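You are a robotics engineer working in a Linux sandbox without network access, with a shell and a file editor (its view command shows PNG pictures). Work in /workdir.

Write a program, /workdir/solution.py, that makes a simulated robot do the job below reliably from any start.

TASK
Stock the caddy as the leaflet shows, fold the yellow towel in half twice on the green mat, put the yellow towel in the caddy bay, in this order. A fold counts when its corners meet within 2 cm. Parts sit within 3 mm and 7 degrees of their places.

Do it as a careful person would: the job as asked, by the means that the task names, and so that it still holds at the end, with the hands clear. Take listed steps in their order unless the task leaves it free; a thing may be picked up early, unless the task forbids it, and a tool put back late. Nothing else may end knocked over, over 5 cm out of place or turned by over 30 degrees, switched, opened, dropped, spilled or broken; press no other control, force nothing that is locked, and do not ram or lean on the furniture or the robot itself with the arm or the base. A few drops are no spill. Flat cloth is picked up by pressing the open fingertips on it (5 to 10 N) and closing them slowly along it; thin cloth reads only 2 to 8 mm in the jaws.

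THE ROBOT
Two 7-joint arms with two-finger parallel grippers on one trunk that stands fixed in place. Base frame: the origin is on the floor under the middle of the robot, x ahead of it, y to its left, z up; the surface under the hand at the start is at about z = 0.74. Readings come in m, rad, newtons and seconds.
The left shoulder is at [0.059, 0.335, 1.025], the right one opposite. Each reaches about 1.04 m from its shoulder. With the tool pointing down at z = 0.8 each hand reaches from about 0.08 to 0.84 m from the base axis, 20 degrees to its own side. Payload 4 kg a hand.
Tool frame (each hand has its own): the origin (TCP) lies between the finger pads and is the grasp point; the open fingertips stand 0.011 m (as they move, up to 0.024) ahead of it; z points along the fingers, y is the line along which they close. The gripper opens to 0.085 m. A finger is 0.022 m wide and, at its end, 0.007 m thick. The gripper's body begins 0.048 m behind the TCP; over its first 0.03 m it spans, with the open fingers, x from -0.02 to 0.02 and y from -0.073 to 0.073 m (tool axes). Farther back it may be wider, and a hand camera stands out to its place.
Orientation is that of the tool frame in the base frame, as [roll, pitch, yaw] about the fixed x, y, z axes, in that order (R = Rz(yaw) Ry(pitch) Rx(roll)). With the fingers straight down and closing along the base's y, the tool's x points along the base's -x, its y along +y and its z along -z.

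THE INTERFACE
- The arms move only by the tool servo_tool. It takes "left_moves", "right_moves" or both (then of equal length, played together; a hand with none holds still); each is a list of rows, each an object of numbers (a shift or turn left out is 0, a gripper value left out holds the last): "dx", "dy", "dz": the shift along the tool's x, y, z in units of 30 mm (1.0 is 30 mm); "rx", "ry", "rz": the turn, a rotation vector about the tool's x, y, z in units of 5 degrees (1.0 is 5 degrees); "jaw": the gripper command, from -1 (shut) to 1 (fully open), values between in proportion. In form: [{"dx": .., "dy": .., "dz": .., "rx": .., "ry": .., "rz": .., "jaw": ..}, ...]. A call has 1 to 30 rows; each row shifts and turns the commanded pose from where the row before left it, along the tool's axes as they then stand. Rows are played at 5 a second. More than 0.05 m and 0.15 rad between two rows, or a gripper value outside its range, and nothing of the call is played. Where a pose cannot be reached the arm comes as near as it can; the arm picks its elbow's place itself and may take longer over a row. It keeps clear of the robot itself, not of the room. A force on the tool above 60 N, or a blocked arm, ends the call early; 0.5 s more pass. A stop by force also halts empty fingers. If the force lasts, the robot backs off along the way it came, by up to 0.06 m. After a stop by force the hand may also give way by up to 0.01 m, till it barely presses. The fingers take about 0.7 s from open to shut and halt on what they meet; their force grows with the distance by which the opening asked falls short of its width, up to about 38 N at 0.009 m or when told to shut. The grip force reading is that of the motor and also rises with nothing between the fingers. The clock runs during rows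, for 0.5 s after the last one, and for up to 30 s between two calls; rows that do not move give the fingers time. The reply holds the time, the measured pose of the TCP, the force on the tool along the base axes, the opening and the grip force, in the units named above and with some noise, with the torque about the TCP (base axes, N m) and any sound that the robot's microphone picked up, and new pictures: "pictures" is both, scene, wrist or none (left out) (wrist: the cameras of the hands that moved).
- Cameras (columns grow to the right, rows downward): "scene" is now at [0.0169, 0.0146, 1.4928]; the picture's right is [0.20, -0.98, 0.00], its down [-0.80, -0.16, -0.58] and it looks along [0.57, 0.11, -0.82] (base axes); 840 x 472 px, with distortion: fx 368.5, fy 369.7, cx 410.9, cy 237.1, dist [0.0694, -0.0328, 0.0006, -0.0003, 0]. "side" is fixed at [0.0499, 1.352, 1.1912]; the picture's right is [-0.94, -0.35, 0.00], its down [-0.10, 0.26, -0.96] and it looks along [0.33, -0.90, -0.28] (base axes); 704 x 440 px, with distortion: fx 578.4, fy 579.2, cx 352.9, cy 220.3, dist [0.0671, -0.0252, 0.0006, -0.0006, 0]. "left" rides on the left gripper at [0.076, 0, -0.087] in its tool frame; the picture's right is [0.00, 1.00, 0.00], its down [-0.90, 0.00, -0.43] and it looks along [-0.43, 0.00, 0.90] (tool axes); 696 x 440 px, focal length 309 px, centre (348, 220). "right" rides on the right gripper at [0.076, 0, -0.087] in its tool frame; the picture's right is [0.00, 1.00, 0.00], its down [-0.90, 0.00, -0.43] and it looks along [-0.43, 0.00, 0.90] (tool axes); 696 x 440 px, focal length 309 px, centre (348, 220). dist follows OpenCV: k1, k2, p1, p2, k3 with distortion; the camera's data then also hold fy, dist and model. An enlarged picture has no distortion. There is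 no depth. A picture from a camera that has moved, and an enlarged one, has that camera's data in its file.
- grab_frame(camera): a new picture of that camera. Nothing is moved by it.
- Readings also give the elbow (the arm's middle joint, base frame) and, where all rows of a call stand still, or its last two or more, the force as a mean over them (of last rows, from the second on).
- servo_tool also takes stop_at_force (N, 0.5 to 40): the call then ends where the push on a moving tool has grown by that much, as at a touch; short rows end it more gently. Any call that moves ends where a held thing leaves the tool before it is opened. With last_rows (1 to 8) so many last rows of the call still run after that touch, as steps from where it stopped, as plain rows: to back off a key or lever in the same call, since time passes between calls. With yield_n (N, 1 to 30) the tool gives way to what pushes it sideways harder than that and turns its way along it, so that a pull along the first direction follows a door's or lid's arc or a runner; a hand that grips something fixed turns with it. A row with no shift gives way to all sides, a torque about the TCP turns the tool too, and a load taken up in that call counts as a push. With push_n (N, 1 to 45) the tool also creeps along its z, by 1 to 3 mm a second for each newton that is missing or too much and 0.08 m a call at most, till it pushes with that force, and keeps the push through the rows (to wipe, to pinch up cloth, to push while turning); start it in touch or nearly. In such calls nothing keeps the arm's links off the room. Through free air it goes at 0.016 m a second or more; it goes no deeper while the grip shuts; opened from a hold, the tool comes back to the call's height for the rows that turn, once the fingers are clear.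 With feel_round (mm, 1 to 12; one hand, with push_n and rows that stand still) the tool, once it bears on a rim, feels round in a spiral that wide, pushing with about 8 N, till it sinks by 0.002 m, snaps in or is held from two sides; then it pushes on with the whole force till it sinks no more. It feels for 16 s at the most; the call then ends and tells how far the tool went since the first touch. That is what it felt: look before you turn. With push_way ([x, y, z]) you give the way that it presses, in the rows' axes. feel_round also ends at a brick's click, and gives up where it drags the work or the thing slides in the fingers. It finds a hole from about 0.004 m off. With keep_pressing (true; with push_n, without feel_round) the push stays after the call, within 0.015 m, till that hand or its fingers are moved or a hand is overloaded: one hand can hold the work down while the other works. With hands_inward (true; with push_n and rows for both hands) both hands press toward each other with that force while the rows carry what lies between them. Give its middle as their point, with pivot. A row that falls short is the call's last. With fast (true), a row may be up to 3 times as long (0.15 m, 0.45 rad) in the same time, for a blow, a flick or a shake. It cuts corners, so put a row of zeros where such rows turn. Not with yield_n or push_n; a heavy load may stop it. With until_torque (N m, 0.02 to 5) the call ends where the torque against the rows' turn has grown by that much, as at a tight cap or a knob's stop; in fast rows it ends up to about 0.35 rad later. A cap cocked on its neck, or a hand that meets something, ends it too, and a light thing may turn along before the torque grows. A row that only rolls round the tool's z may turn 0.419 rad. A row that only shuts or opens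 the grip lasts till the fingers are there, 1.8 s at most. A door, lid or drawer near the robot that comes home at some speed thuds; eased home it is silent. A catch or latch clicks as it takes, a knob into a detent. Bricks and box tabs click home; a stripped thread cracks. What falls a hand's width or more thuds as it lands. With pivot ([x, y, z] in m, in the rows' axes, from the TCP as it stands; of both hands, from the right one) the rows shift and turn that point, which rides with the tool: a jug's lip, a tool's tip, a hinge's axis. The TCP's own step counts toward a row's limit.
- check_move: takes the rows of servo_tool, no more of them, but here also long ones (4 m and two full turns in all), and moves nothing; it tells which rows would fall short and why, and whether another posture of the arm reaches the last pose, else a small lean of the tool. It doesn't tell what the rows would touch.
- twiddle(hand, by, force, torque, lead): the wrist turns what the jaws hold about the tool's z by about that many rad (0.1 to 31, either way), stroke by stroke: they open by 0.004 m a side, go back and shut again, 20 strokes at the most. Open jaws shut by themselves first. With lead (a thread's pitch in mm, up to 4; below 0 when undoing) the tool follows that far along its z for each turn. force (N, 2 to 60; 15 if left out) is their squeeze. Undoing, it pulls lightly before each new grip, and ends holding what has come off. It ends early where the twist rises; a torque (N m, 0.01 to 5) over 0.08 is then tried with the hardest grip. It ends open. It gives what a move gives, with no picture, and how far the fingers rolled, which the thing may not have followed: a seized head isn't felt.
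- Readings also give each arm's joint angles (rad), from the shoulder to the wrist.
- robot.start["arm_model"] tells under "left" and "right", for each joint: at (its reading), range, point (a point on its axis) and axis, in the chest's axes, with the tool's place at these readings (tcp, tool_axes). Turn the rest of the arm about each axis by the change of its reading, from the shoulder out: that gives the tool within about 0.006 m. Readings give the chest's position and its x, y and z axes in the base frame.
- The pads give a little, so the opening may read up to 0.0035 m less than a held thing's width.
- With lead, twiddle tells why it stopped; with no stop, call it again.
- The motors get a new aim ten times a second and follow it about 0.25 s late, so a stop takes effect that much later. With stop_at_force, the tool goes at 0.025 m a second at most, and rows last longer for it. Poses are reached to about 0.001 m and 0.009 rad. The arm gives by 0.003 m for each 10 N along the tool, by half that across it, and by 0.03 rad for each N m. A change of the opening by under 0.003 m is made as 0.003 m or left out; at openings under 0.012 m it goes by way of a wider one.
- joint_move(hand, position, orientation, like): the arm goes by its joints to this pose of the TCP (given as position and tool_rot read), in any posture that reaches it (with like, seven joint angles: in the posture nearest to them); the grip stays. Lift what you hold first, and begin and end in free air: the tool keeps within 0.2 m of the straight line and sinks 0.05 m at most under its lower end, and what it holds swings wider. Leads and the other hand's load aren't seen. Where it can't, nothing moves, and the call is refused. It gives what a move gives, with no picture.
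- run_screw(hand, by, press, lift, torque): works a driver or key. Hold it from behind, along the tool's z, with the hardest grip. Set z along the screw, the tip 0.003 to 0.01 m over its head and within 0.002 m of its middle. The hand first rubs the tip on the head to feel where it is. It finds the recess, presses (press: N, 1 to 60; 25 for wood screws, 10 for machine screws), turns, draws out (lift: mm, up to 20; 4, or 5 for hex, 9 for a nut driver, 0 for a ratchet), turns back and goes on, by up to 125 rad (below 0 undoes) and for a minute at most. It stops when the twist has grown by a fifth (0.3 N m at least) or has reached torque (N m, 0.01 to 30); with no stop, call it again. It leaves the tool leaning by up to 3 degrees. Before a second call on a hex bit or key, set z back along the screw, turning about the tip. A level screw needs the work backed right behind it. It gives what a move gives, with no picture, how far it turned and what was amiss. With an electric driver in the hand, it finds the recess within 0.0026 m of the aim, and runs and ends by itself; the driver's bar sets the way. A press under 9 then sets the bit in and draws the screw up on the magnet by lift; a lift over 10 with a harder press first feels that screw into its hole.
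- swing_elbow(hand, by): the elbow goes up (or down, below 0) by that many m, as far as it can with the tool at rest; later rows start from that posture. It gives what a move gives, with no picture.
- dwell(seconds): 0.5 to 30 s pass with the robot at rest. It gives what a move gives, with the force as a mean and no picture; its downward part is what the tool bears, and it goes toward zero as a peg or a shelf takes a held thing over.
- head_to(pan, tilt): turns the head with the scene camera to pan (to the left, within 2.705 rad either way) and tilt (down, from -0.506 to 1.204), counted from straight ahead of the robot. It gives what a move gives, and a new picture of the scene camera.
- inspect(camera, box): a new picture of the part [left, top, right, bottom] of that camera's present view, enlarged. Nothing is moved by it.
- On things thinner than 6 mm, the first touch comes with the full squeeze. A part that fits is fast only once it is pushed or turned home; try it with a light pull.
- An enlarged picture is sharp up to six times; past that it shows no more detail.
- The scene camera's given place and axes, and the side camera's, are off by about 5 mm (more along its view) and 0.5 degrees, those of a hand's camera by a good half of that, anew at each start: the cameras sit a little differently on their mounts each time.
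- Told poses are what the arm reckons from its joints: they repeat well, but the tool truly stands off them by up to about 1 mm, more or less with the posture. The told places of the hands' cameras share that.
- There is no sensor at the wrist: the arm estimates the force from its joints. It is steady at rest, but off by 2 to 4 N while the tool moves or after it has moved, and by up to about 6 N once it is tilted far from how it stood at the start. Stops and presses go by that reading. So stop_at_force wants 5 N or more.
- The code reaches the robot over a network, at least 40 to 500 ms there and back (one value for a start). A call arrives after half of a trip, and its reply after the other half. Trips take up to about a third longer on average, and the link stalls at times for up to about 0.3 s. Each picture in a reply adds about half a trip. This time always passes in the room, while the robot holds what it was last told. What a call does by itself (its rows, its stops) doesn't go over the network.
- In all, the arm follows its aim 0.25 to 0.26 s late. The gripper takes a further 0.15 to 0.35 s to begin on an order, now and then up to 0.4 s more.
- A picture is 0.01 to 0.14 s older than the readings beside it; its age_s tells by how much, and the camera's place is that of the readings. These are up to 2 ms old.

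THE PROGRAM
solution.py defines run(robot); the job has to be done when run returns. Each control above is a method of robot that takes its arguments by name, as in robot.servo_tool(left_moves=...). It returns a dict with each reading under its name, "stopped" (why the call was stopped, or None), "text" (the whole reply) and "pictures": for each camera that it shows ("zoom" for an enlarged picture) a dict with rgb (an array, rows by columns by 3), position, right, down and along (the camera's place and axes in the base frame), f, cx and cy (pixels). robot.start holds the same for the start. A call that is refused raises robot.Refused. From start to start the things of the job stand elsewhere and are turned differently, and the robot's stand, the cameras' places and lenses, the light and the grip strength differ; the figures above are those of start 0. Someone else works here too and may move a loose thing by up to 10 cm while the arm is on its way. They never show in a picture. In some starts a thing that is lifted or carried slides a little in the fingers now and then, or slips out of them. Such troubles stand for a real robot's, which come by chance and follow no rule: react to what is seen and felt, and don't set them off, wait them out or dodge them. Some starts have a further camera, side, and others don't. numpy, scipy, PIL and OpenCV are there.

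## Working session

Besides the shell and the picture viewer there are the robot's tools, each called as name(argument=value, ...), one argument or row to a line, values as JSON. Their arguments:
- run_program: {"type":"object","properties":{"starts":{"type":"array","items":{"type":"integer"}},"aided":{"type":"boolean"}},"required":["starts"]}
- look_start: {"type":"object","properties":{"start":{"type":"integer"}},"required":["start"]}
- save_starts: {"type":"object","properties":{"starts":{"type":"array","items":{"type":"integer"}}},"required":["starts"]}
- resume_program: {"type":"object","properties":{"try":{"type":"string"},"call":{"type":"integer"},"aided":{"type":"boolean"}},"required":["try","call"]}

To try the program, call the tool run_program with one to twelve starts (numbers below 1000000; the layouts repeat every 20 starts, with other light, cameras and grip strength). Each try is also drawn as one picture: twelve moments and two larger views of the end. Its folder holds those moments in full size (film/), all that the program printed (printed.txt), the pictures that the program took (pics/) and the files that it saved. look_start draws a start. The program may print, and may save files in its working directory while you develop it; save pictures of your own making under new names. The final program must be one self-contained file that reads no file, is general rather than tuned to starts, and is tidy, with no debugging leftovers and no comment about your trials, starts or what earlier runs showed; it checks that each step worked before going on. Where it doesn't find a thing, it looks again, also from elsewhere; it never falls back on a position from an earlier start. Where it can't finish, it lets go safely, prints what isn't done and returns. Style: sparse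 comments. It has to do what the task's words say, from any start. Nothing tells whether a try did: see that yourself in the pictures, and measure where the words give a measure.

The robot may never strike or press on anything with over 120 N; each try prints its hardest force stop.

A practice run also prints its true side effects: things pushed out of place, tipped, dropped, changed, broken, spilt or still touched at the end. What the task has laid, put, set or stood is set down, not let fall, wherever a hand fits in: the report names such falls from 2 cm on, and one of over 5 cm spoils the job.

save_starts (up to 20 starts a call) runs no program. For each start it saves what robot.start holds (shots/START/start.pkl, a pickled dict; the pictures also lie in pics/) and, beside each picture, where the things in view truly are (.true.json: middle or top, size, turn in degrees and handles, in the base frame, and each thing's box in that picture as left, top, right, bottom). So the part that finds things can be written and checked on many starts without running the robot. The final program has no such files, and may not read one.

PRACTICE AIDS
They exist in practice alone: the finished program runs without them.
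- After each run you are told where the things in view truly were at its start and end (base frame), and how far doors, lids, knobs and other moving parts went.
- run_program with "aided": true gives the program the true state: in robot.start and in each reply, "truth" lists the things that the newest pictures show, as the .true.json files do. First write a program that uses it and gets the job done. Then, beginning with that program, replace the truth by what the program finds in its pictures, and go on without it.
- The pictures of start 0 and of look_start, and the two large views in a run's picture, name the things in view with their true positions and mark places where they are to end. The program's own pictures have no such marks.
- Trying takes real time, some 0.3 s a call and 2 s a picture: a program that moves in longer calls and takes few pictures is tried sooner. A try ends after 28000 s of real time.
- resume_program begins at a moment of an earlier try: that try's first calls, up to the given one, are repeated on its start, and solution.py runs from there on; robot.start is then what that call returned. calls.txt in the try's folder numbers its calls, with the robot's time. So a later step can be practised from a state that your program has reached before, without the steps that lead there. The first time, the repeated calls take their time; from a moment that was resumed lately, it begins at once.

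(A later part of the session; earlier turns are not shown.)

```bash
cd /workdir; cat src/towel.py
```

```text
X, Y = np.eye(2)
SHUT_TIP = 0.024
SKEW = 0.25
BITE = 0.042
TILT = 0.9
LEANS = sorted((l for l in np.mgrid[-1.12:1.13:0.07, -1.12:1.13:0.07].reshape(2, -1).T if norm(l) < 1.13), key=norm)
SIDE_LEANS = np.array([0, 0.05, -0.05, 0.1, -0.1, 0.15, -0.15, 0.2, -0.2, 0.3, -0.3, 0.45, -0.45, 0.6, -0.6, 0.8, -0.8])


class Lost(Exception):
    """The towel left a hand, or the hands could not follow."""


class Grip:
    """A pinch with one fingertip set down at xy and the other w farther along closing.

    Level fingertips on the cloth take the top layer alone. Tilted, the first one ploughs in from outside an edge and takes every layer.
    """

    def __init__(self, xy, closing, w, tilt=0.0):
        self.xy, self.closing, self.w, self.tilt = xy, closing, w, tilt

    def pose(self):
        R = down(self.yaw, self.tilt * self.closing + self.side * heading(self.yaw))
        across = R[:, 1] * np.sign(R[:2, 1] @ self.closing)
        return at(self.xy, MAT + 0.0065 * self.tilt + 0.011 * abs(np.sin(self.side))) + self.w / 2 * across - tip(self.w) * R[:, 2], R

    def heeled(self, w, height, dip=0.004):
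        """The pose at opening w with the second fingertip at this height, and the first one lower by up to dip."""
        R = down(self.yaw, dip / ((self.w if dip > 0 else w) + 0.007) * self.closing + self.side * heading(self.yaw))
        across = R[:, 1] * np.sign(R[:2, 1] @ self.closing)
        return at(self.xy + self.w * self.closing, MAT + height + 0.011 * abs(np.sin(self.side))) - w / 2 * across - tip(w) * R[:, 2], R

    def ways(self, hand, posts, swing=0.0, cost=0.0, side_cost=1.0):
        """Copies for each yaw and side lean in which the hand can pinch so and then turn by swing."""
        found = []
        for yaw in bearing(self.closing) + np.array([1, -1]) * np.pi / 2:
            r = roll(hand, self.xy, yaw)
            if abs(r) > 2.7 or abs(r + swing) > 2.7 - 0.3 * min(abs(swing), 1):
                continue
            for side in SIDE_LEANS:
                way = copy.copy(self)
                way.yaw, way.side, way.cost = yaw, side, cost + side_cost * abs(side) + 0.02 * abs(r) + max(0, abs(r) - 2.4)
                p, R = way.pose()
                if in_reach(hand, p, R, 0.02) and in_reach(hand, p + 0.07 * UP, R, 0.02) and gap_to_posts(hand_balls(p, R, self.w), posts) > 0.005:
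                    way.balls = np.r_[hand_balls(p, R, self.w), arm_balls(hand, p, R)]
                    found.append(way)
        return found


def best_pair(lefts, rights):
    """The cheapest grips that keep the two arms apart, and their cost."""
    for f, g in sorted(itertools.product(lefts, rights), key=lambda t: t[0].cost + t[1].cost)[:2000]:
        if gap_between(f.balls, g.balls) > 0.025:
            return {"left": f, "right": g}, f.cost + g.cost
    return None, np.inf


def foot(cloth, grip, tip_xy):
    """Where the first fingertip goes for a grip at this tip of the outline."""
    if grip.tilt:
        return cloth.edge_before(tip_xy + 0.014 * grip.inward, grip.closing) - 0.005 * grip.closing
    return cloth.foothold(tip_xy, grip.closing, grip.w) - grip.w / 2 * grip.closing


def tip_grips(cloth, i, closing, slack, on_top, hand, posts, swing=0.0):
    """Ways to pinch point i of the outline, closing up to slack off this direction."""
    found = []
    for off in np.radians(np.arange(-90, 91, 15)):
        grip = Grip(None, heading(bearing(closing) + off), BITE, 0.0 if on_top else 0.06)
        if abs(off) < slack and grip.closing @ cloth.inward(i) > 0.3:
            grip.tip, grip.inward = cloth.rim[i], cloth.inward(i)
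            grip.xy = foot(cloth, grip, grip.tip)
            found += grip.ways(hand, posts, swing, 0.5 * abs(off), 0.4 if on_top else 1.0)
    return found


def posture(hand, xy, height, yaw, posts, lean=(0.0, 0.0)):
    """The pose with the shut fingertips here, leaning by as little as reach and the things on the table ask."""
    for extra in LEANS + LEANS[:1]:
        R = down(yaw, extra + lean)
        p = at(xy, MAT + height + 0.011 * np.sin(norm(extra))) - SHUT_TIP * R[:, 2]
        if in_reach(hand, p, R) and gap_to_posts(hand_balls(p, R, 0.02)[4:], posts) > 0.012:
            break
    return p, R


class Bar:
    """Both hands with the towel between them, as the ends of a level bar that points from the right hand to the left."""

    def __init__(self, job):
        self.job, self.posts, self.tilt = job, job.posts(), 0.0
        self.measure()
        self.yaws = {h: yaw_lean(job.rot(h))[0] - self.angle for h in HANDS}

    def measure(self):
        left, right = (self.job.fingertips(h)[:2] for h in HANDS)
        self.middle, self.length, self.angle = (left + right) / 2, norm(left - right), bearing(left - right)

    def poses(self, xy, height, angle, length, tilt):
        for apart, way in itertools.product(np.arange(0, 0.6, 0.05), (unit(heading(angle) + Y), Y)):
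            poses = {h: posture(h, xy + s * length / 2 * heading(angle), height, self.yaws[h] + angle, self.posts, tilt * left_of(heading(angle)) - s * apart * way)
                     for h, s in zip(HANDS, (1, -1))}
            self.clear = gap_between(*(np.r_[hand_balls(*poses[h], 0.02), arm_balls(h, *poses[h])] for h in HANDS)) > 0.02
            if self.clear:
                break
        return poses

    def go(self, *stops, angle=None, length=None, tilt=None, speed=0.12, strict=True, **options):
        """Through these stops, each a middle and a height over the mat; angle, length and the hands' tilt change on the way to the first."""
        self.measure()
        now = np.r_[self.middle, self.job.fingertips("left")[2] - MAT, self.angle, self.length, self.tilt]
        angle, length, self.tilt = self.angle + (0 if angle is None else wrap(angle - self.angle)), length or self.length, tilt or self.tilt
        steps = []
        for xy, height in stops:
            goal = np.r_[xy, height, angle, length, self.tilt]
            n = int(max(norm((goal - now)[:3]) / 0.1, norm((goal - now)[3:]) / 0.3)) + 1
            steps += [self.poses(q[:2], *q[2:]) for q in np.linspace(now, goal, n + 1)[1:]]
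            now = goal
        self.job.go({h: [s[h] for s in steps] for h in HANDS}, speed, **options)
        self.measure()
        short = not options and max(norm(self.job.pos(h) - steps[-1][h][0]) for h in HANDS) > 0.01
        if strict and (short or not all(map(self.job.holds_cloth, HANDS))):
            log("LOST", short, [self.job.width(h) for h in HANDS], [(mm(self.job.pos(h)), mm(self.job.pos(h) - steps[-1][h][0]), self.job.force(h), yaw_lean(steps[-1][h][1]), yaw_lean(self.job.rot(h))) for h in HANDS], self.job.state["text"][:200])
            raise Lost

    def lay(self, end, way, drop, graze, low, angle, speed=0.08, strict=True, tilt=None, sink=0.022):
        """Draws the cloth, which hangs by drop, down along way until the fingertips are at end; first its tail skims along for graze."""
        for graze in np.linspace(graze, min(graze, 0.09), 5):
            start = end - (drop - sink + graze) * way
            self.poses(start, drop + 0.006, angle, self.length, tilt or 0.0)
            if self.clear:
                break
        self.go((start, drop + 0.03), angle=angle, tilt=tilt, speed=speed + 0.02, strict=strict)
        self.go((start, drop + 0.006), (start + graze * way, drop - sink), (end - 0.03 * way, low + 0.022), (end, low), speed=speed, strict=strict)


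class Spreader(Bench):
    """Gets the towel to lie flat on the mat."""

    def fingertips(self, hand):
        return self.pos(hand) + SHUT_TIP * self.rot(hand)[:, 2]

    def holds_cloth(self, hand):
        return self.jaw[hand] < -0.99 and self.width(hand) > 0.0003

    def aside(self, hand):
        p = np.array([min(self.mat[0], 0.45), self.mat[1] + 0.45 * np.sign(SHOULDER[hand][1]), 1.05])
        return p, down(outward(hand, p) + np.pi)

    def make_room(self, hand):
        other = HANDS[hand == "left"]
        if norm(self.pos(other) - self.aside(other)[0]) > 0.02:
            self.go({other: [self.leaning(other, at(self.pos(other), max(self.pos(other)[2], 0.96))), self.aside(other)]}, speed=0.24)

    def survey_towel(self):
        way = heading(outward("left", self.mat))
        if min(self.pos(h)[2] for h in HANDS) < 0.9:
            self.rise(HANDS)
        self.go({"left": [(at(self.mat - 0.125 * way, 1.16), down(bearing(-way), 0.42 * way), MAX_OPEN)], "right": [(*self.aside("right"), 0.04)]}, speed=0.24)
        self.view = self.look("left")
        self.green = mat_colour(self.view, self.mat)
        return self.cloth_in(self.view, Plan(self.mat, 0.36, 0.0015, MAT + 0.003))

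    def cloth_in(self, view, plan):
        return Cloth(yellow(view, plan, self.mat, mat_colour(view, self.mat, self.green)), plan)

    def close_look(self, hand, xy, half):
        return self.cloth_in(self.look(hand), Plan(xy, half, 0.001, MAT + 0.002))

    def layers(self, hand, view, xy):
        """The outlines of the whole towel and of its top layer near xy, from an enlarged part of this view."""
        size = np.array(view.rgb.shape[1::-1])
        half = np.clip(0.085 * view.K[0, 0] / norm(view.pos - at(xy, MAT)) / size[0], 1 / 12, 0.49) * size
        middle = np.clip(view.project(at(xy, MAT)), half, size - half)
        box = [int(v) for v in np.r_[middle - half, middle + half]]
        zoomed = View(self.note(self.robot.inspect(camera=hand, box=box))["pictures"]["zoom"]).corrected(self.mount[hand])
        whole = self.cloth_in(zoomed, Plan(xy, 0.065, 0.0005, MAT + 0.004))
        top = whole.found and top_layer(zoomed, whole)
        layer_picture(self, zoomed, whole, top)
        if not (top and top.found):
            raise Lost
        return whole, top

    def hover(self, grips, w=None):
        poses = {h: grip.pose() for h, grip in grips.items()}
        high = {h: at(p[:2] + 0.06 * (len(grips) - 1) * np.sign(SHOULDER[h][1]) * Y, 0.95) for h, (p, R) in poses.items()}
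        self.go({h: [(high[h], reaching(h, high[h], *yaw_lean(R)), w or grips[h].w), (p + 0.07 * UP, R)] for h, (p, R) in poses.items()}, speed=0.22)
        if max(norm(self.pos(h) - p - 0.07 * UP) for h, (p, R) in poses.items()) > 0.006:
            log("NOT THERE")
            raise Lost

    def gather(self, grips):
        """Presses the fingertips on the cloth and draws it up into a ridge between them."""
        poses = {h: grip.pose() for h, grip in grips.items()}
        if self.go({h: [(p + 0.03 * UP, R), (p + 0.007 * UP,)] for h, (p, R) in poses.items()}, speed=0.1)["stopped"]:
            raise Lost
        rows = {}
        for h, grip in grips.items():
            widths = np.linspace(grip.w, 0.014, 6)
            slide = bool(grip.tilt) * np.sign(poses[h][1][:2, 1] @ grip.closing) * (widths[0] - widths[1]) / 2 / 0.03
            rows[h] = [{"jaw": self.jaw[h]}] * 4 + [{"dy": slide, "jaw": 2 * w / MAX_OPEN - 1} for w in widths[1:]]
        self.play(rows, push_n=6 if any(grip.tilt for grip in grips.values()) else 7)
        log("   down", [round(1000 * (self.fingertips(h)[2] - MAT), 1) for h in grips], [round(self.force(h)[2], 1) for h in grips], [grips[h].side for h in grips])

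    def nip(self, grips):
        self.go({h: [(self.pos(h) + z / 1000 * UP, None, 0.0) for z in (1, 1.5, 2, 2.5, 3, 3.5, 4, 6, 12, 20, 28)] for h in grips})
        self.check_hold(grips)

    def check_hold(self, grips):
        log("   pinched", [self.width(h) for h in grips])
        if not all(map(self.holds_cloth, grips)):
            self.go({h: [(self.pos(h) - 0.02 * UP,)] for h in grips}, speed=0.1)
            self.let_go({h: -grip.closing for h, grip in grips.items()}, 0.02, 0.03)
            raise Lost

    def pinch(self, grips):
        self.gather(grips)
        self.nip(grips)

    def pinch_tips(self, grips, peel=False):
        self.hover(grips)
        for h, grip in grips.items():
            close = self.layers(h, self.look(h), grip.tip + 0.02 * grip.inward)[1] if peel else self.close_look(h, grip.tip, 0.1)
            found = [xy for xy in (close.farthest(-grip.inward, grip.tip, reach) for reach in (0.02, 0.05)) if xy is not None]
            if not found:
                log("NO TIP")
                self.let_go_at.append(grip.tip)
                raise Lost
            grip.xy = foot(close, grip, found[-1 if peel else 0])
        self.pinch(grips)

    def rise(self, hands):
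        self.go({h: [self.leaning(h, at(self.pos(h)[:2] + k * np.sign(SHOULDER[h][1]) * Y, max(self.pos(h)[2], z))) for k, z in ((0.015, 0.88), (0.06, 0.96))] for h in hands})

    def let_go(self, ways, w, sweep):
        """Opens toward each hand's way and strokes on along it, so that the pinched ridge lies down flat."""
        start = {h: self.pos(h) for h in ways}
        self.go({h: [(start[h] + at(way * w * k / 4, 0), None, w * k / 2) for k in (1, 2)] + [(None,)] * 2 for h, way in ways.items()})
        self.go({h: [self.leaning(h, start[h] + at(way * (w / 2 + k * sweep), z)) for k, z in ((1, 0), (1.3, 0.05))] for h, way in ways.items()}, speed=0.06)
        self.let_go_at = [p[:2] for p in start.values()]
        self.rise(ways)

    def shake_out(self, cloth, on_top):
        """Hangs the towel from one outlying point and draws it down across the mat, which leaves a corner at its tail."""
        tips = sorted(cloth.tips(), key=lambda t: -0.05 * t[1] - norm(cloth.rim[t[0]] - cloth.centre) - self.dice.normal(0, 0.01))
        posts = self.posts()
        for i, _ in tips:
            grips = tip_grips(cloth, i, cloth.inward(i), 1.2, on_top, "left", posts)
            if grips:
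                break
        else:
            raise Unfinished("the towel is out of reach")
        grip = min(grips, key=lambda g: g.cost)
        drawing("it%02d" % self.round, self.view, cloth, [grip.tip])
        if grip.tip[1] < self.mat[1] - 0.17:
            self.park("right")
        self.pinch_tips({"left": grip})
        way, start = unit((0.6, 0.8)), self.mat - 0.15
        stops = ((start, 0.46), (start, 0.42), (start + 0.36 * way, 0.07), (start + 0.42 * way, 0.01))
        path = [posture("left", xy, height, bearing(way) + np.pi / 2, posts) for xy, height in stops]
        self.go({"left": [posture("left", self.fingertips("left"), height, grip.yaw, posts) for height in (0.15, 0.36)] + path[:1]})
        self.go({"left": path[1:]}, speed=0.12)
        self.let_go({"left": way}, 0.03, 0.02)

    def pair_grips(self, cloth, i, j, on_top):
        """The best grips at these two points of the outline and the way to lay the towel out from them, with their cost."""
        best = (np.inf, None, None)
        for ends, way in (((i, j), X), ((j, i), -X)):
            swing = wrap(np.pi / 2 - bearing(cloth.rim[ends[0]] - cloth.rim[ends[1]]))
            if abs(swing) < 2.0:
                closing = left_of(cloth.rim[j] - cloth.rim[i])
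                grips, cost = best_pair(*(tip_grips(cloth, k, closing, 1.6, on_top(k), h, self.posts(), swing) for h, k in zip(HANDS, ends)))
                best = min(best, (0.04 * cost + 0.005 * abs(swing) + 0.025 * (way[0] < 0), grips, way), key=lambda b: b[0])
< truncated lines 277-396 >
...h == "left" else 1.0)
                for h, xy, inset in zip(HANDS, ends, insets)]
        grips, _ = best_pair(*ways)
        if not grips:
            raise Lost
        return grips

    def centre_grip(self, hand, grip, inset, length=0.0):
        """Moves a hovering grip to the middle of its edge; what the edge lacks of length is rucked up at its far end."""
        inward = left_of(grip.closing) * (-1 if hand == "left" else 1)
        xy = grip.xy + grip.w / 2 * grip.closing
        cloth = self.close_look(hand, xy, 0.2)
        if not cloth.found:
            raise Lost
        edge = xy - inward * cloth.reach(xy, -inward, np.outer(np.linspace(-0.025, 0.025, 6), grip.closing))
        ahead, behind = (cloth.reach(edge, s * grip.closing, np.outer(np.linspace(0.012, 0.05, 8), inward)) for s in (1, -1))
        middle = edge + inset * inward + (ahead - behind + max(length - ahead - behind, 0) * grip.closing[0]) / 2 * grip.closing
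        log("   centre", hand, "moved", mm([(middle - xy) @ grip.closing, (middle - xy) @ inward]), "edge", mm(ahead + behind))
        if abs((middle - xy) @ grip.closing) > 0.025 or norm(middle - xy) > 0.045:
            raise Lost
        grip.xy = middle - grip.w / 2 * grip.closing

    def unpinch(self, hands):
        """Opens with the fingertips pressed on, which strokes the ridge flat."""
        self.play({h: [{"jaw": 2 * w / MAX_OPEN - 1} for w in (0.012, 0.012, 0.012, 0.012, 0.02, 0.028, 0.036, 0.044, 0.044, 0.044)] for h in hands}, push_n=4)
        self.go({h: [(self.pos(h) + 0.03 * UP,)] for h in hands}, speed=0.1)

    def pinch_line(self, grips):
        """A hand that stays empty tries again while the other holds on."""
        empty = grips
        for _ in range(3):
            self.gather(empty)
            self.go({h: [(self.pos(h) + z / 1000 * UP, None, 0.0) for z in (1, 1.5, 2, 2.5, 3, 3.5, 4, 4)] for h in empty})
            log("   pinched line", [self.width(h) for h in grips])
            empty = {h: grip for h, grip in grips.items() if not self.holds_cloth(h)}
            if not empty:
                return
            self.unpinch(empty)
        if len(empty) < len(grips):
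            self.unpinch(set(grips) - set(empty))
        raise Lost

    def drag(self, shifts):
        """Presses the fingertips, which nearly touch, on the top layer and draws it along."""
        rows = {}
        for h, shift in shifts.items():
            still = {"jaw": self.jaw[h]}
            rows[h] = [still] * 5 + [dict(still, **dict(zip(("dx", "dy", "dz"), self.rot(h).T @ at(shift, 0) / 4 / 0.03)))] * 4
        self.play(rows, push_n=6)
        log("   dragged", [(round(1000 * (self.fingertips(h)[2] - MAT), 1), round(self.force(h)[2], 1)) for h in shifts])
        self.go({h: [(self.pos(h) + 0.03 * UP,)] for h in shifts}, speed=0.1)

    def first_fold(self, cloth):
        grips = self.line_grips(cloth.quad(), SKEW, (0.021, 0.021))
        self.hover(grips)
        length = max(SIDES, key=lambda side: abs(side - norm(grips["left"].xy - grips["right"].xy) - 0.042))
        for h in HANDS:
            self.centre_grip(h, grips[h], 0.021, length)
        aims(self, grips)
        self.pinch_line(grips)
        bar, way, drop = Bar(self), -left_of(heading(SKEW)), length / 2 - 0.017
        end = np.array([np.clip(0.56, self.mat[0] - 0.02, self.mat[0] + 0.05), self.mat[1] - 0.13])
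        bar.go((bar.middle, drop + 0.03), speed=0.1)
        bar.lay(end, way, drop, 0.16, 0.008, SKEW)
        self.let_go({h: way for h in HANDS}, 0.016, 0.025)
        gaps(self, "fold1", way, heading(SKEW), True)

    def nudge(self, xy, shift, height):
        log("   nudge", mm(shift))
        yaw, posts = outward("left", xy) + np.pi, self.posts()
        p, R = posture("left", xy, height, yaw, posts)
        if not self.fly("left", p + 0.045 * UP, R, 0.012):
            raise Lost
        self.move("left", p, speed=0.06)
        self.drag({"left": shift})

    def stack(self, corner, u, v, view):
        """The tips of the outline and the top layer's corner, at a corner whose sides face u and v."""
        way = unit(u + v)
        whole, top = self.layers("left", view, corner - 0.03 * way)
        tips = [whole.farthest(unit(way + k * (u - v))) for k in (0.35, 0, -0.35)]
        inset = sum(a * bare(whole, top, tips[1], a, np.outer(np.linspace(0.02, 0.05, 7), -b), 70) for a, b in ((u, v), (v, u)))
        return np.array(tips), min(top.farthest(way) + 0.002 * way, tips[1] - inset, key=lambda p: p @ way)

    def check_half(self, cloth, slack):
        """The nudges that the once folded towel still needs, or None if it is past nudging."""
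        a, b, c, d = left_first(cloth.quad())
        out, (width, length) = unit(a + b - c - d), cloth.box()
        if not (0.145 < width < 0.19 and 0.285 < length < 0.36):
            return None
        nudges, middle = [], (a + b) / 2
        for corner in (a, b):
            side = unit(corner - middle)
            tips, top = self.stack(corner, out, side, self.view)
            shift = tips[1] - 0.003 * unit(out + side) - top
            log("   half", "top", mm([(top - tips[1]) @ out, (top - tips[1]) @ side]), "tip", mm([(tips[1] - corner) @ out, (tips[1] - corner) @ side]), "tips", mm(norm(tips[0] - tips[2])))
            if norm(corner - tips[1]) > 0.018 + slack or norm(shift) > 0.06:
                return None
            if norm(shift) > 0.011 + slack:
                nudges.append((top - 0.022 * unit(out + side), shift))
        return nudges

    def check_square(self, cloth, view, slack, limit):
        """The same for the twice folded towel, whose corners lie far and to the left."""
        a, b, c, d = left_first(cloth.quad())
        out, side = unit(a + b - c - d), unit(a + d - b - c)
        depth = norm(a + b - c - d) / 2
        log("   square", mm(cloth.box()), "depth", mm(depth - self.depth))
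        if cloth.box()[0] < 0.14 or cloth.box()[1] > 0.19 + slack or abs(depth - self.depth - 0.003) > 0.014 + slack:
            return None
        tips, top = self.stack(a, out, side, view)
        points = np.r_[tips, [top]]
        spread = np.linalg.norm(points[:, None] - points, axis=-1)
        log("   square", "top", mm([(top - tips[1]) @ out, (top - tips[1]) @ side]), "tips", mm(spread[:3, :3].max()), "all", mm(spread.max()), "tip", mm([(tips[1] - a) @ out, (tips[1] - a) @ side]))
        if spread[:3, :3].max() > 0.015 + slack or spread.max() > 0.032:
            return None
        return [(top - 0.022 * unit(out + side), tips[1] - 0.003 * unit(out + side) - top)] if spread.max() > limit + slack else []

    def slip_out(self, way):
        """The upper finger of each tilted hand lifts off the fold, and the lower one is drawn out from under it."""
        paths = {}
        for h in HANDS:
            p, upper = self.pos(h), self.rot(h)[:, 1] * np.sign(self.rot(h)[2, 1])
            paths[h] = [(p + 0.004 * upper, None, 0.012), (p + 0.007 * upper, None, 0.018), (None,), (None,), (p + 0.007 * upper + at(0.02 * way, 0.002),), (p + at(0.03 * way, 0.05),)]
        self.go(paths, speed=0.06)
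        self.rise(HANDS)

    def second_fold(self, cloth):
        """The left hand takes the bare strip of the lower layer, and the upper layer rides on it."""
        grips = self.line_grips(cloth.quad(), 0.0, (0.02, 0.011))
        self.hover(grips)
        self.centre_grip("left", grips["left"], 0.014)
        self.centre_grip("right", grips["right"], V["inset"])
        poses = {h: grip.pose() for h, grip in grips.items()}
        self.go({h: [(p + 0.03 * UP, R), (p + 0.005 * UP,)] for h, (p, R) in poses.items()}, speed=0.08)
        self.drag({"left": -V["push"] * left_of(grips["left"].closing), "right": np.zeros(2)})
        self.go({h: [(p + 0.05 * UP, R)] for h, (p, R) in poses.items()}, speed=0.1)
        zoom(self, "left", "zg%02d" % self.round)
        gaps(self, "pushed", -left_of(grips["left"].closing), grips["left"].closing)
        self.centre_grip("left", grips["left"], -0.002)
        aims(self, grips)
        self.pinch_line(grips)
        zoom(self, "left", "zh%02d" % self.round)
        self.depth = cloth.box()[1] / 2
        bar, drop = Bar(self), self.depth - 0.017
        end = np.array([placed(self.caddy, BAY)[0] - 0.004, self.mat[1] - 0.14])
        bar.go((bar.middle, drop + 0.03), speed=0.1)
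        hanging(self)
        snap(self, "hang%02d" % self.round, self.robot.grab_frame(camera="scene"), "scene")
        bar.go((np.array([end[0], bar.middle[1]]), drop + 0.03), angle=0.0, speed=0.1)
        # Tilted hands bend the layers less, so they slide less on each other.
        bar.lay(end, -Y, drop, 0.14, 0.013, 0.0, tilt=TILT, sink=0.035)
        self.slip_out(-Y)
        gaps(self, "fold2", -Y, X, True)

    def clamp(self, grips):
        """The inner fingertip holds the layers down while the outer one ploughs in under their edge."""
        self.go({h: [g.heeled(g.w, z) for z in (0.035, 0.01)] for h, g in grips.items()}, speed=0.1)
        paths = {}
        for h, g in grips.items():
            widths = np.linspace(g.w, 0.014, 6)
            paths[h] = [(*g.heeled(g.w, 0.01), g.w)] * 4 + [(*g.heeled(v, 0.01), w) for v, w in zip(widths, [*widths[1:], 0.014])]
        self.go(paths, push_n=5)
        steps = ((0, 0.5), (2, 1), (4, 1.5), (4, 1.5), (4, 2), (4, 2), (4, 6), (4, 12))
        self.go({h: [(self.pos(h) + at(k * g.closing, z) / 1000, None, 0.0) for k, z in steps] for h, g in grips.items()})
        self.check_hold(grips)

    def take_square(self, cloth):
        """Grips the folded towel near both ends of its closed edge, which faces the caddy."""
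        quad, lanes = cloth.quad(), np.linspace(-0.01, 0.01, 3)
        k = np.argmin((quad + np.roll(quad, -1, 0))[:, 1])
        along = unit(quad[(k + 1) % 4] - quad[k])
        inward = left_of(along)
        front = cloth.centre - (cloth.reach(cloth.centre, -inward, np.outer(lanes, along)) - 0.025) * inward

        def toe(cloth, hand):
            side, inset = (along, 0.021) if hand == "left" else (-along, 0.017)
            xy = front + side * (cloth.reach(front, side, np.outer(lanes, inward)) - inset)
            return xy - inward * (cloth.reach(xy, -inward, np.outer(0.7 * lanes, along)) + 0.007)

        grips, _ = best_pair(*(Grip(toe(cloth, h), inward, w, 0.15).ways(h, self.posts(), 0.6) for h, w in zip(HANDS, (0.037, 0.035))))
        if not grips:
            raise Lost
        log("   clamp", [(round(g.yaw, 2), g.side) for g in grips.values()])
        self.hover(grips)
        for h, grip in grips.items():
            close = self.cloth_in(self.look(h), Plan(cloth.centre, 0.14, 0.001, MAT + 0.005))
            if not close.found or norm(toe(close, h) - grip.xy) > 0.02:
                raise Lost
            log("   toe moved", mm([(toe(close, h) - grip.xy) @ inward, (toe(close, h) - grip.xy) @ along]))
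            grip.xy = toe(close, h)
        self.clamp(grips)

    def carry(self, cloth):
        """Draws the folded towel over the caddy's wall into the bay; its tail never hangs free, which would shift the layers."""
        self.take_square(cloth)
        bar = Bar(self)
        stops = [(placed(self.caddy, BAY + (-0.002, y)), height) for y, height in ((0.19, 0.045), (0.14, 0.072), (0.09, 0.075), (0.0, 0.055), (-0.055, 0.016))]
        bar.go(*stops[:3], angle=self.caddy[2], speed=0.07)
        bar.go(*stops[3:], speed=0.07)
        self.let_go({h: -left_of(heading(self.caddy[2])) for h in HANDS}, 0.02, 0.0)
        gaps(self, "bay", -Y, X, True)

    def look_in_bay(self):
        bay = at(placed(self.caddy, BAY), FLOOR)
        self.park("right")
        self.fly("left", *eye_pose("left", bay, outward("left", bay) + np.pi, 0.3, -0.06), MAX_OPEN)
        self.view = self.look("left")
        return self.cloth_in(self.view, Plan(bay, 0.2, 0.001, MAT + 0.006))

    def lies_in_bay(self):
        for attempt in range(4):
            cloth = self.look_in_bay()
            drawing("it9%d" % attempt, self.view, cloth)
            gaps(self, "in bay", Y, X)
            if not cloth.found or (np.abs(local(self.caddy, cloth.rim) - BAY) > BAY_HALF + 0.004).any():
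                return False
            nudges = self.check_square(cloth, self.view, self.slack(), 0.017 if attempt > 1 else 0.011)
            if not nudges or attempt == 3:
                return nudges == []
            self.nudge(*nudges[0], 0.008)

    def slack(self):
        return min(0.0015 * max(self.unfoldings - 2, 0), 0.005)

    def next_step(self, cloth):
        """Takes the towel one step further from what it looks like now; True once it lies folded in the bay."""
        if self.folds:
            folds, self.folds = self.folds, 0
            nudges = self.check_half(cloth, self.slack()) if folds == 1 else self.check_square(cloth, self.view, self.slack(), 0.014 if self.tries < 2 else 0.017)
            self.tries += 1
            if nudges is None or self.tries > 5:
                self.unfoldings += 1
                return self.flatten(cloth, True)
            self.folds = folds
            for xy, shift in nudges:
                self.nudge(xy, shift, 0.002 + 0.002 * folds)
            if nudges:
                return False
            if folds == 2:
                self.carry(cloth)
                self.folds = 0
                return self.lies_in_bay()
            self.second_fold(cloth)
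            self.folds, self.tries = 2, 0
            return False
        (short, stray), share = cloth.flaws(), cloth.area / AREA
        ease = min(0.0007 * max(self.flips - 3, 0), 0.004)
        if not (share > 0.985 - 3 * ease and short.max() < 0.009 + ease and stray < 0.013 + ease):
            if share > 0.92 and self.smooth(cloth):
                return False
            if not (share > 0.98 - 3 * ease and min(max(lack for lack, _, _ in cloth.lacks(self.laid)), short.max()) < 0.013 and stray < 0.015 + ease):
                return self.flatten(cloth, False)
        try:
            self.first_fold(cloth)
        except Lost:
            self.refusals += 1
            if self.refusals % 2 or any(map(self.holds_cloth, HANDS)):
                raise
            return self.flatten(self.survey_towel(), False)
        self.folds, self.flips, self.tries = 1, 0, 0

    def fold(self):
        self.dice, self.let_go_at, self.laid, self.ironed = np.random.default_rng(0), [], X, []
        self.folds = self.flips = self.tries = self.unfoldings = self.refusals = 0
        for self.round in range(ROUNDS):
            cloth = self.survey_towel()
            if not cloth.found:
                raise Unfinished("the towel was not found")
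            if progress(self, cloth):
                return
            try:
                if self.next_step(cloth):
                    return
            except Lost:
                self.recover()
        raise Unfinished("the towel is not folded")
```

```bash
cd /workdir; sed -n 275,398p src/towel.py
```

```text
                grips, cost = best_pair(*(tip_grips(cloth, k, closing, 1.6, on_top(k), h, self.posts(), swing) for h, k in zip(HANDS, ends)))
                best = min(best, (0.04 * cost + 0.005 * abs(swing) + 0.025 * (way[0] < 0), grips, way), key=lambda b: b[0])
        return best

    def choose_pair(self, cloth):
        """Grips at two points that likely lie on one edge of the towel, the way to lay it, and whether these are its corners."""
        like = dict(cloth.tips())
        pairs = [(i, j) for i in like for j in like if i != j]
        for i in [i for i in like if like[i] > 0.2]:
            after, before = cloth.legs(i)
            pairs += [(i, after), (before, i)]
        options = []
        for i, j in pairs:
            d, stray, q = norm(cloth.rim[i] - cloth.rim[j]), cloth.stray(i, j), [like.get(k, 0.0) for k in (i, j)]
            stale = sum(norm(cloth.rim[k] - xy) < 0.07 for k in (i, j) for xy in self.let_go_at)
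            if d > 0.11 and (j - i) % len(cloth.rim) < len(cloth.rim) / 2:
                score = 0.12 * sum(np.sqrt(q)) + 0.5 * min(d, 0.62 - d) - (2 - 1.5 * np.sqrt(min(q))) * stray - 0.06 * stale
                score -= 3 * max(0, 0.285 - d) * (cloth.area > 0.62 * AREA)
                options.append((score + self.dice.normal(0, 0.002 * min(self.flips, 12)), i, j, cloth.area > 0.7 * AREA and 0.275 < d < 0.335 and stray < 0.015))

        def layered(k):
            return cloth.area < 0.6 * AREA and like.get(k, 0) > 0.2 and min(norm(cloth.rim[e] - cloth.rim[k]) for e in cloth.legs(k)) > 0.12

        best = (0.09, None, None, False)
        for score, i, j, clean in sorted(options)[::-1]:
            if score > best[0]:
                cost, grips, way = self.pair_grips(cloth, i, j, layered)
                best = max(best, (score - cost, grips, way, clean), key=lambda b: b[0])
        log("   best %.3f" % best[0], best[2:])
        return best[1:]

    def lay_out(self, bar, way=X, length=None, drop=0.305):
        """Lays whatever hangs from the hands down along way."""
        x = self.mat[0]
        start, end = (max(x - 0.25, 0.28), min(x + 0.14, 0.77)) if way[0] > 0 else (min(x + 0.21, 0.83), x - 0.135)
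        self.laid, self.ironed = way, []
        bar.go((bar.middle, 0.36), length=length, strict=False)
        bar.lay(np.array([end, self.mat[1] - 0.01]), way, drop, abs(end - start) - drop + 0.02, 0.006, np.pi / 2, 0.11, False)
        self.let_go({h: way for h in HANDS}, 0.016, 0.03)

    def spread(self, cloth, grips, way, taut, peel):
        self.pinch_tips(grips, peel)
        bar = Bar(self)
        extent = np.abs((cloth.rim - grips["left"].tip) @ left_of(unit(grips["left"].tip - grips["right"].tip))).max()
        bar.go((bar.middle, 0.16), (bar.middle, 0.36), length=bar.length - 0.004, speed=0.15)
        if not taut:
            bar.go((np.array([max(self.mat[0] - 0.19, 0.3), self.mat[1]]), 0.37), angle=np.pi / 2, speed=0.15)
            bar.go((bar.middle, 0.37), length=0.44, stop_at_force=5)
            log("   taut", mm(bar.length))
        self.lay_out(bar, way, bar.length - 0.006 * (not taut), np.clip(extent - 0.02, 0.278, 0.305) if cloth.area > 0.85 * AREA else 0.305)

    def iron(self, hand, grip):
        """One fingertip holds the cloth while the other strokes outward over the rim, which turns over whatever is folded in there."""
        pose = lambda w, height: grip.heeled(w, height, -0.0006)
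        self.make_room(hand)
        if not self.fly(hand, *pose(0.012, 0.05), 0.012):
            raise Lost
        self.move(hand, *pose(0.012, 0.004), speed=0.08)
        self.go({hand: [(*pose(w, 0.004), w) for w in np.r_[[0.012] * 3, np.linspace(0.012, grip.w, 9)]] + [(None,)] * 2}, push_n=6)
        log("   ironed", hand, round(1000 * (self.pos(hand)[2] - tip(grip.w) - MAT), 1), round(self.force(hand)[2], 1), grip.side)
        above = self.pos(hand) + 0.05 * UP
        if self.move(hand, above, speed=0.1)["stopped"]:
            self.move(hand, above, speed=0.1)

    def smooth(self, cloth):
        """Irons out the corners where the outline stays short of them; False if there is nothing left to try."""
        posts, done = self.posts(), []
        for lack, xy, out in cloth.lacks(self.laid):
            xy = cloth.lane(xy, out) if (0.009 if (xy - cloth.centre) @ self.laid > 0 else 0.016) < lack < 0.045 else None
            tried = [before for p, before in self.ironed if xy is not None and norm(p - xy) < 0.06]
            if xy is None or tried and lack > tried[-1] - 0.004 or len(tried) > 1:
                continue
            ways = [(way.cost + 0.1 * (h == "right"), h, way) for h in HANDS for way in Grip(xy + 0.026 * out, -out, 0.082).ways(h, posts) if abs(way.side) < 0.5]
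            log("   lane", mm(lack), mm(xy - cloth.centre), out.round(1), len(ways), len(tried))
            if ways and (xy + 0.026 * out)[0] > self.mat[0] - MAT_HALF[0]:
                _, hand, way = min(ways, key=lambda w: w[0])
                self.iron(hand, way)
                done.append((xy, lack))
        self.ironed += done
        return bool(done)

    def flatten(self, cloth, folded):
        """One step toward a flat towel; a folded one is opened by the top layer at its open edge, which faces left."""
        self.flips += 1
        if folded:
            (_, grips, way), taut = self.pair_grips(cloth, *(np.argmax(cloth.rim @ (s, 1)) for s in (1, -1)), lambda k: True), False
        else:
            grips, way, taut = self.choose_pair(cloth) if self.let_go_at else (None, None, False)
        if grips:
            drawing("it%02d" % self.round, self.view, cloth, [g.tip for g in grips.values()])
            self.spread(cloth, grips, way, taut, folded)
        else:
            self.shake_out(cloth, folded or self.round and self.dice.random() < 0.4)

    def recover(self):
        """Puts down whatever the hands still hold and lifts them clear."""
        if any(map(self.holds_cloth, HANDS)):
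            held = [h for h in HANDS if self.jaw[h] < -0.99]
            if len(held) == 2:
                return self.lay_out(Bar(self))
        self.rise([h for h in HANDS if self.pos(h)[2] < 0.95] or HANDS)


def left_first(quad):
    """The corners in the order far left, near left, near right, far right."""
    return max((np.roll(quad, k, 0) for k in range(4)), key=lambda q: unit(q[0] + q[1] - q[2] - q[3])[1])


def bare(whole, top, xy, way, lanes, percentile):
    """By how much the top layer stays short of the outline this way."""
    return max(0.0, np.percentile([whole.reach(xy, way, [lane]) - top.reach(xy, way, [lane]) for lane in lanes], percentile))


class Folder(Spreader):
    """Folds the flat towel by lifting it along the fold line and laying the hanging halves down on each other."""

    def line_grips(self, quad, swing_to, insets):
        """Top grips at both ends of the line that halves the quad from side to side, closing across that line."""
        a, b, c, d = left_first(quad)
        ends = (a + b) / 2, (c + d) / 2
        swing, closing = wrap(swing_to - bearing(ends[0] - ends[1])), -left_of(unit(ends[0] - ends[1]))
        ways = [Grip(xy + inset * unit(quad.mean(0) - xy) - 0.022 * closing, closing, 0.044).ways(h, self.posts(), swing, side_cost=10.0 if h == "left" else 1.0)
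                for h, xy, inset in zip(HANDS, ends, insets)]
        grips, _ = best_pair(*ways)
```

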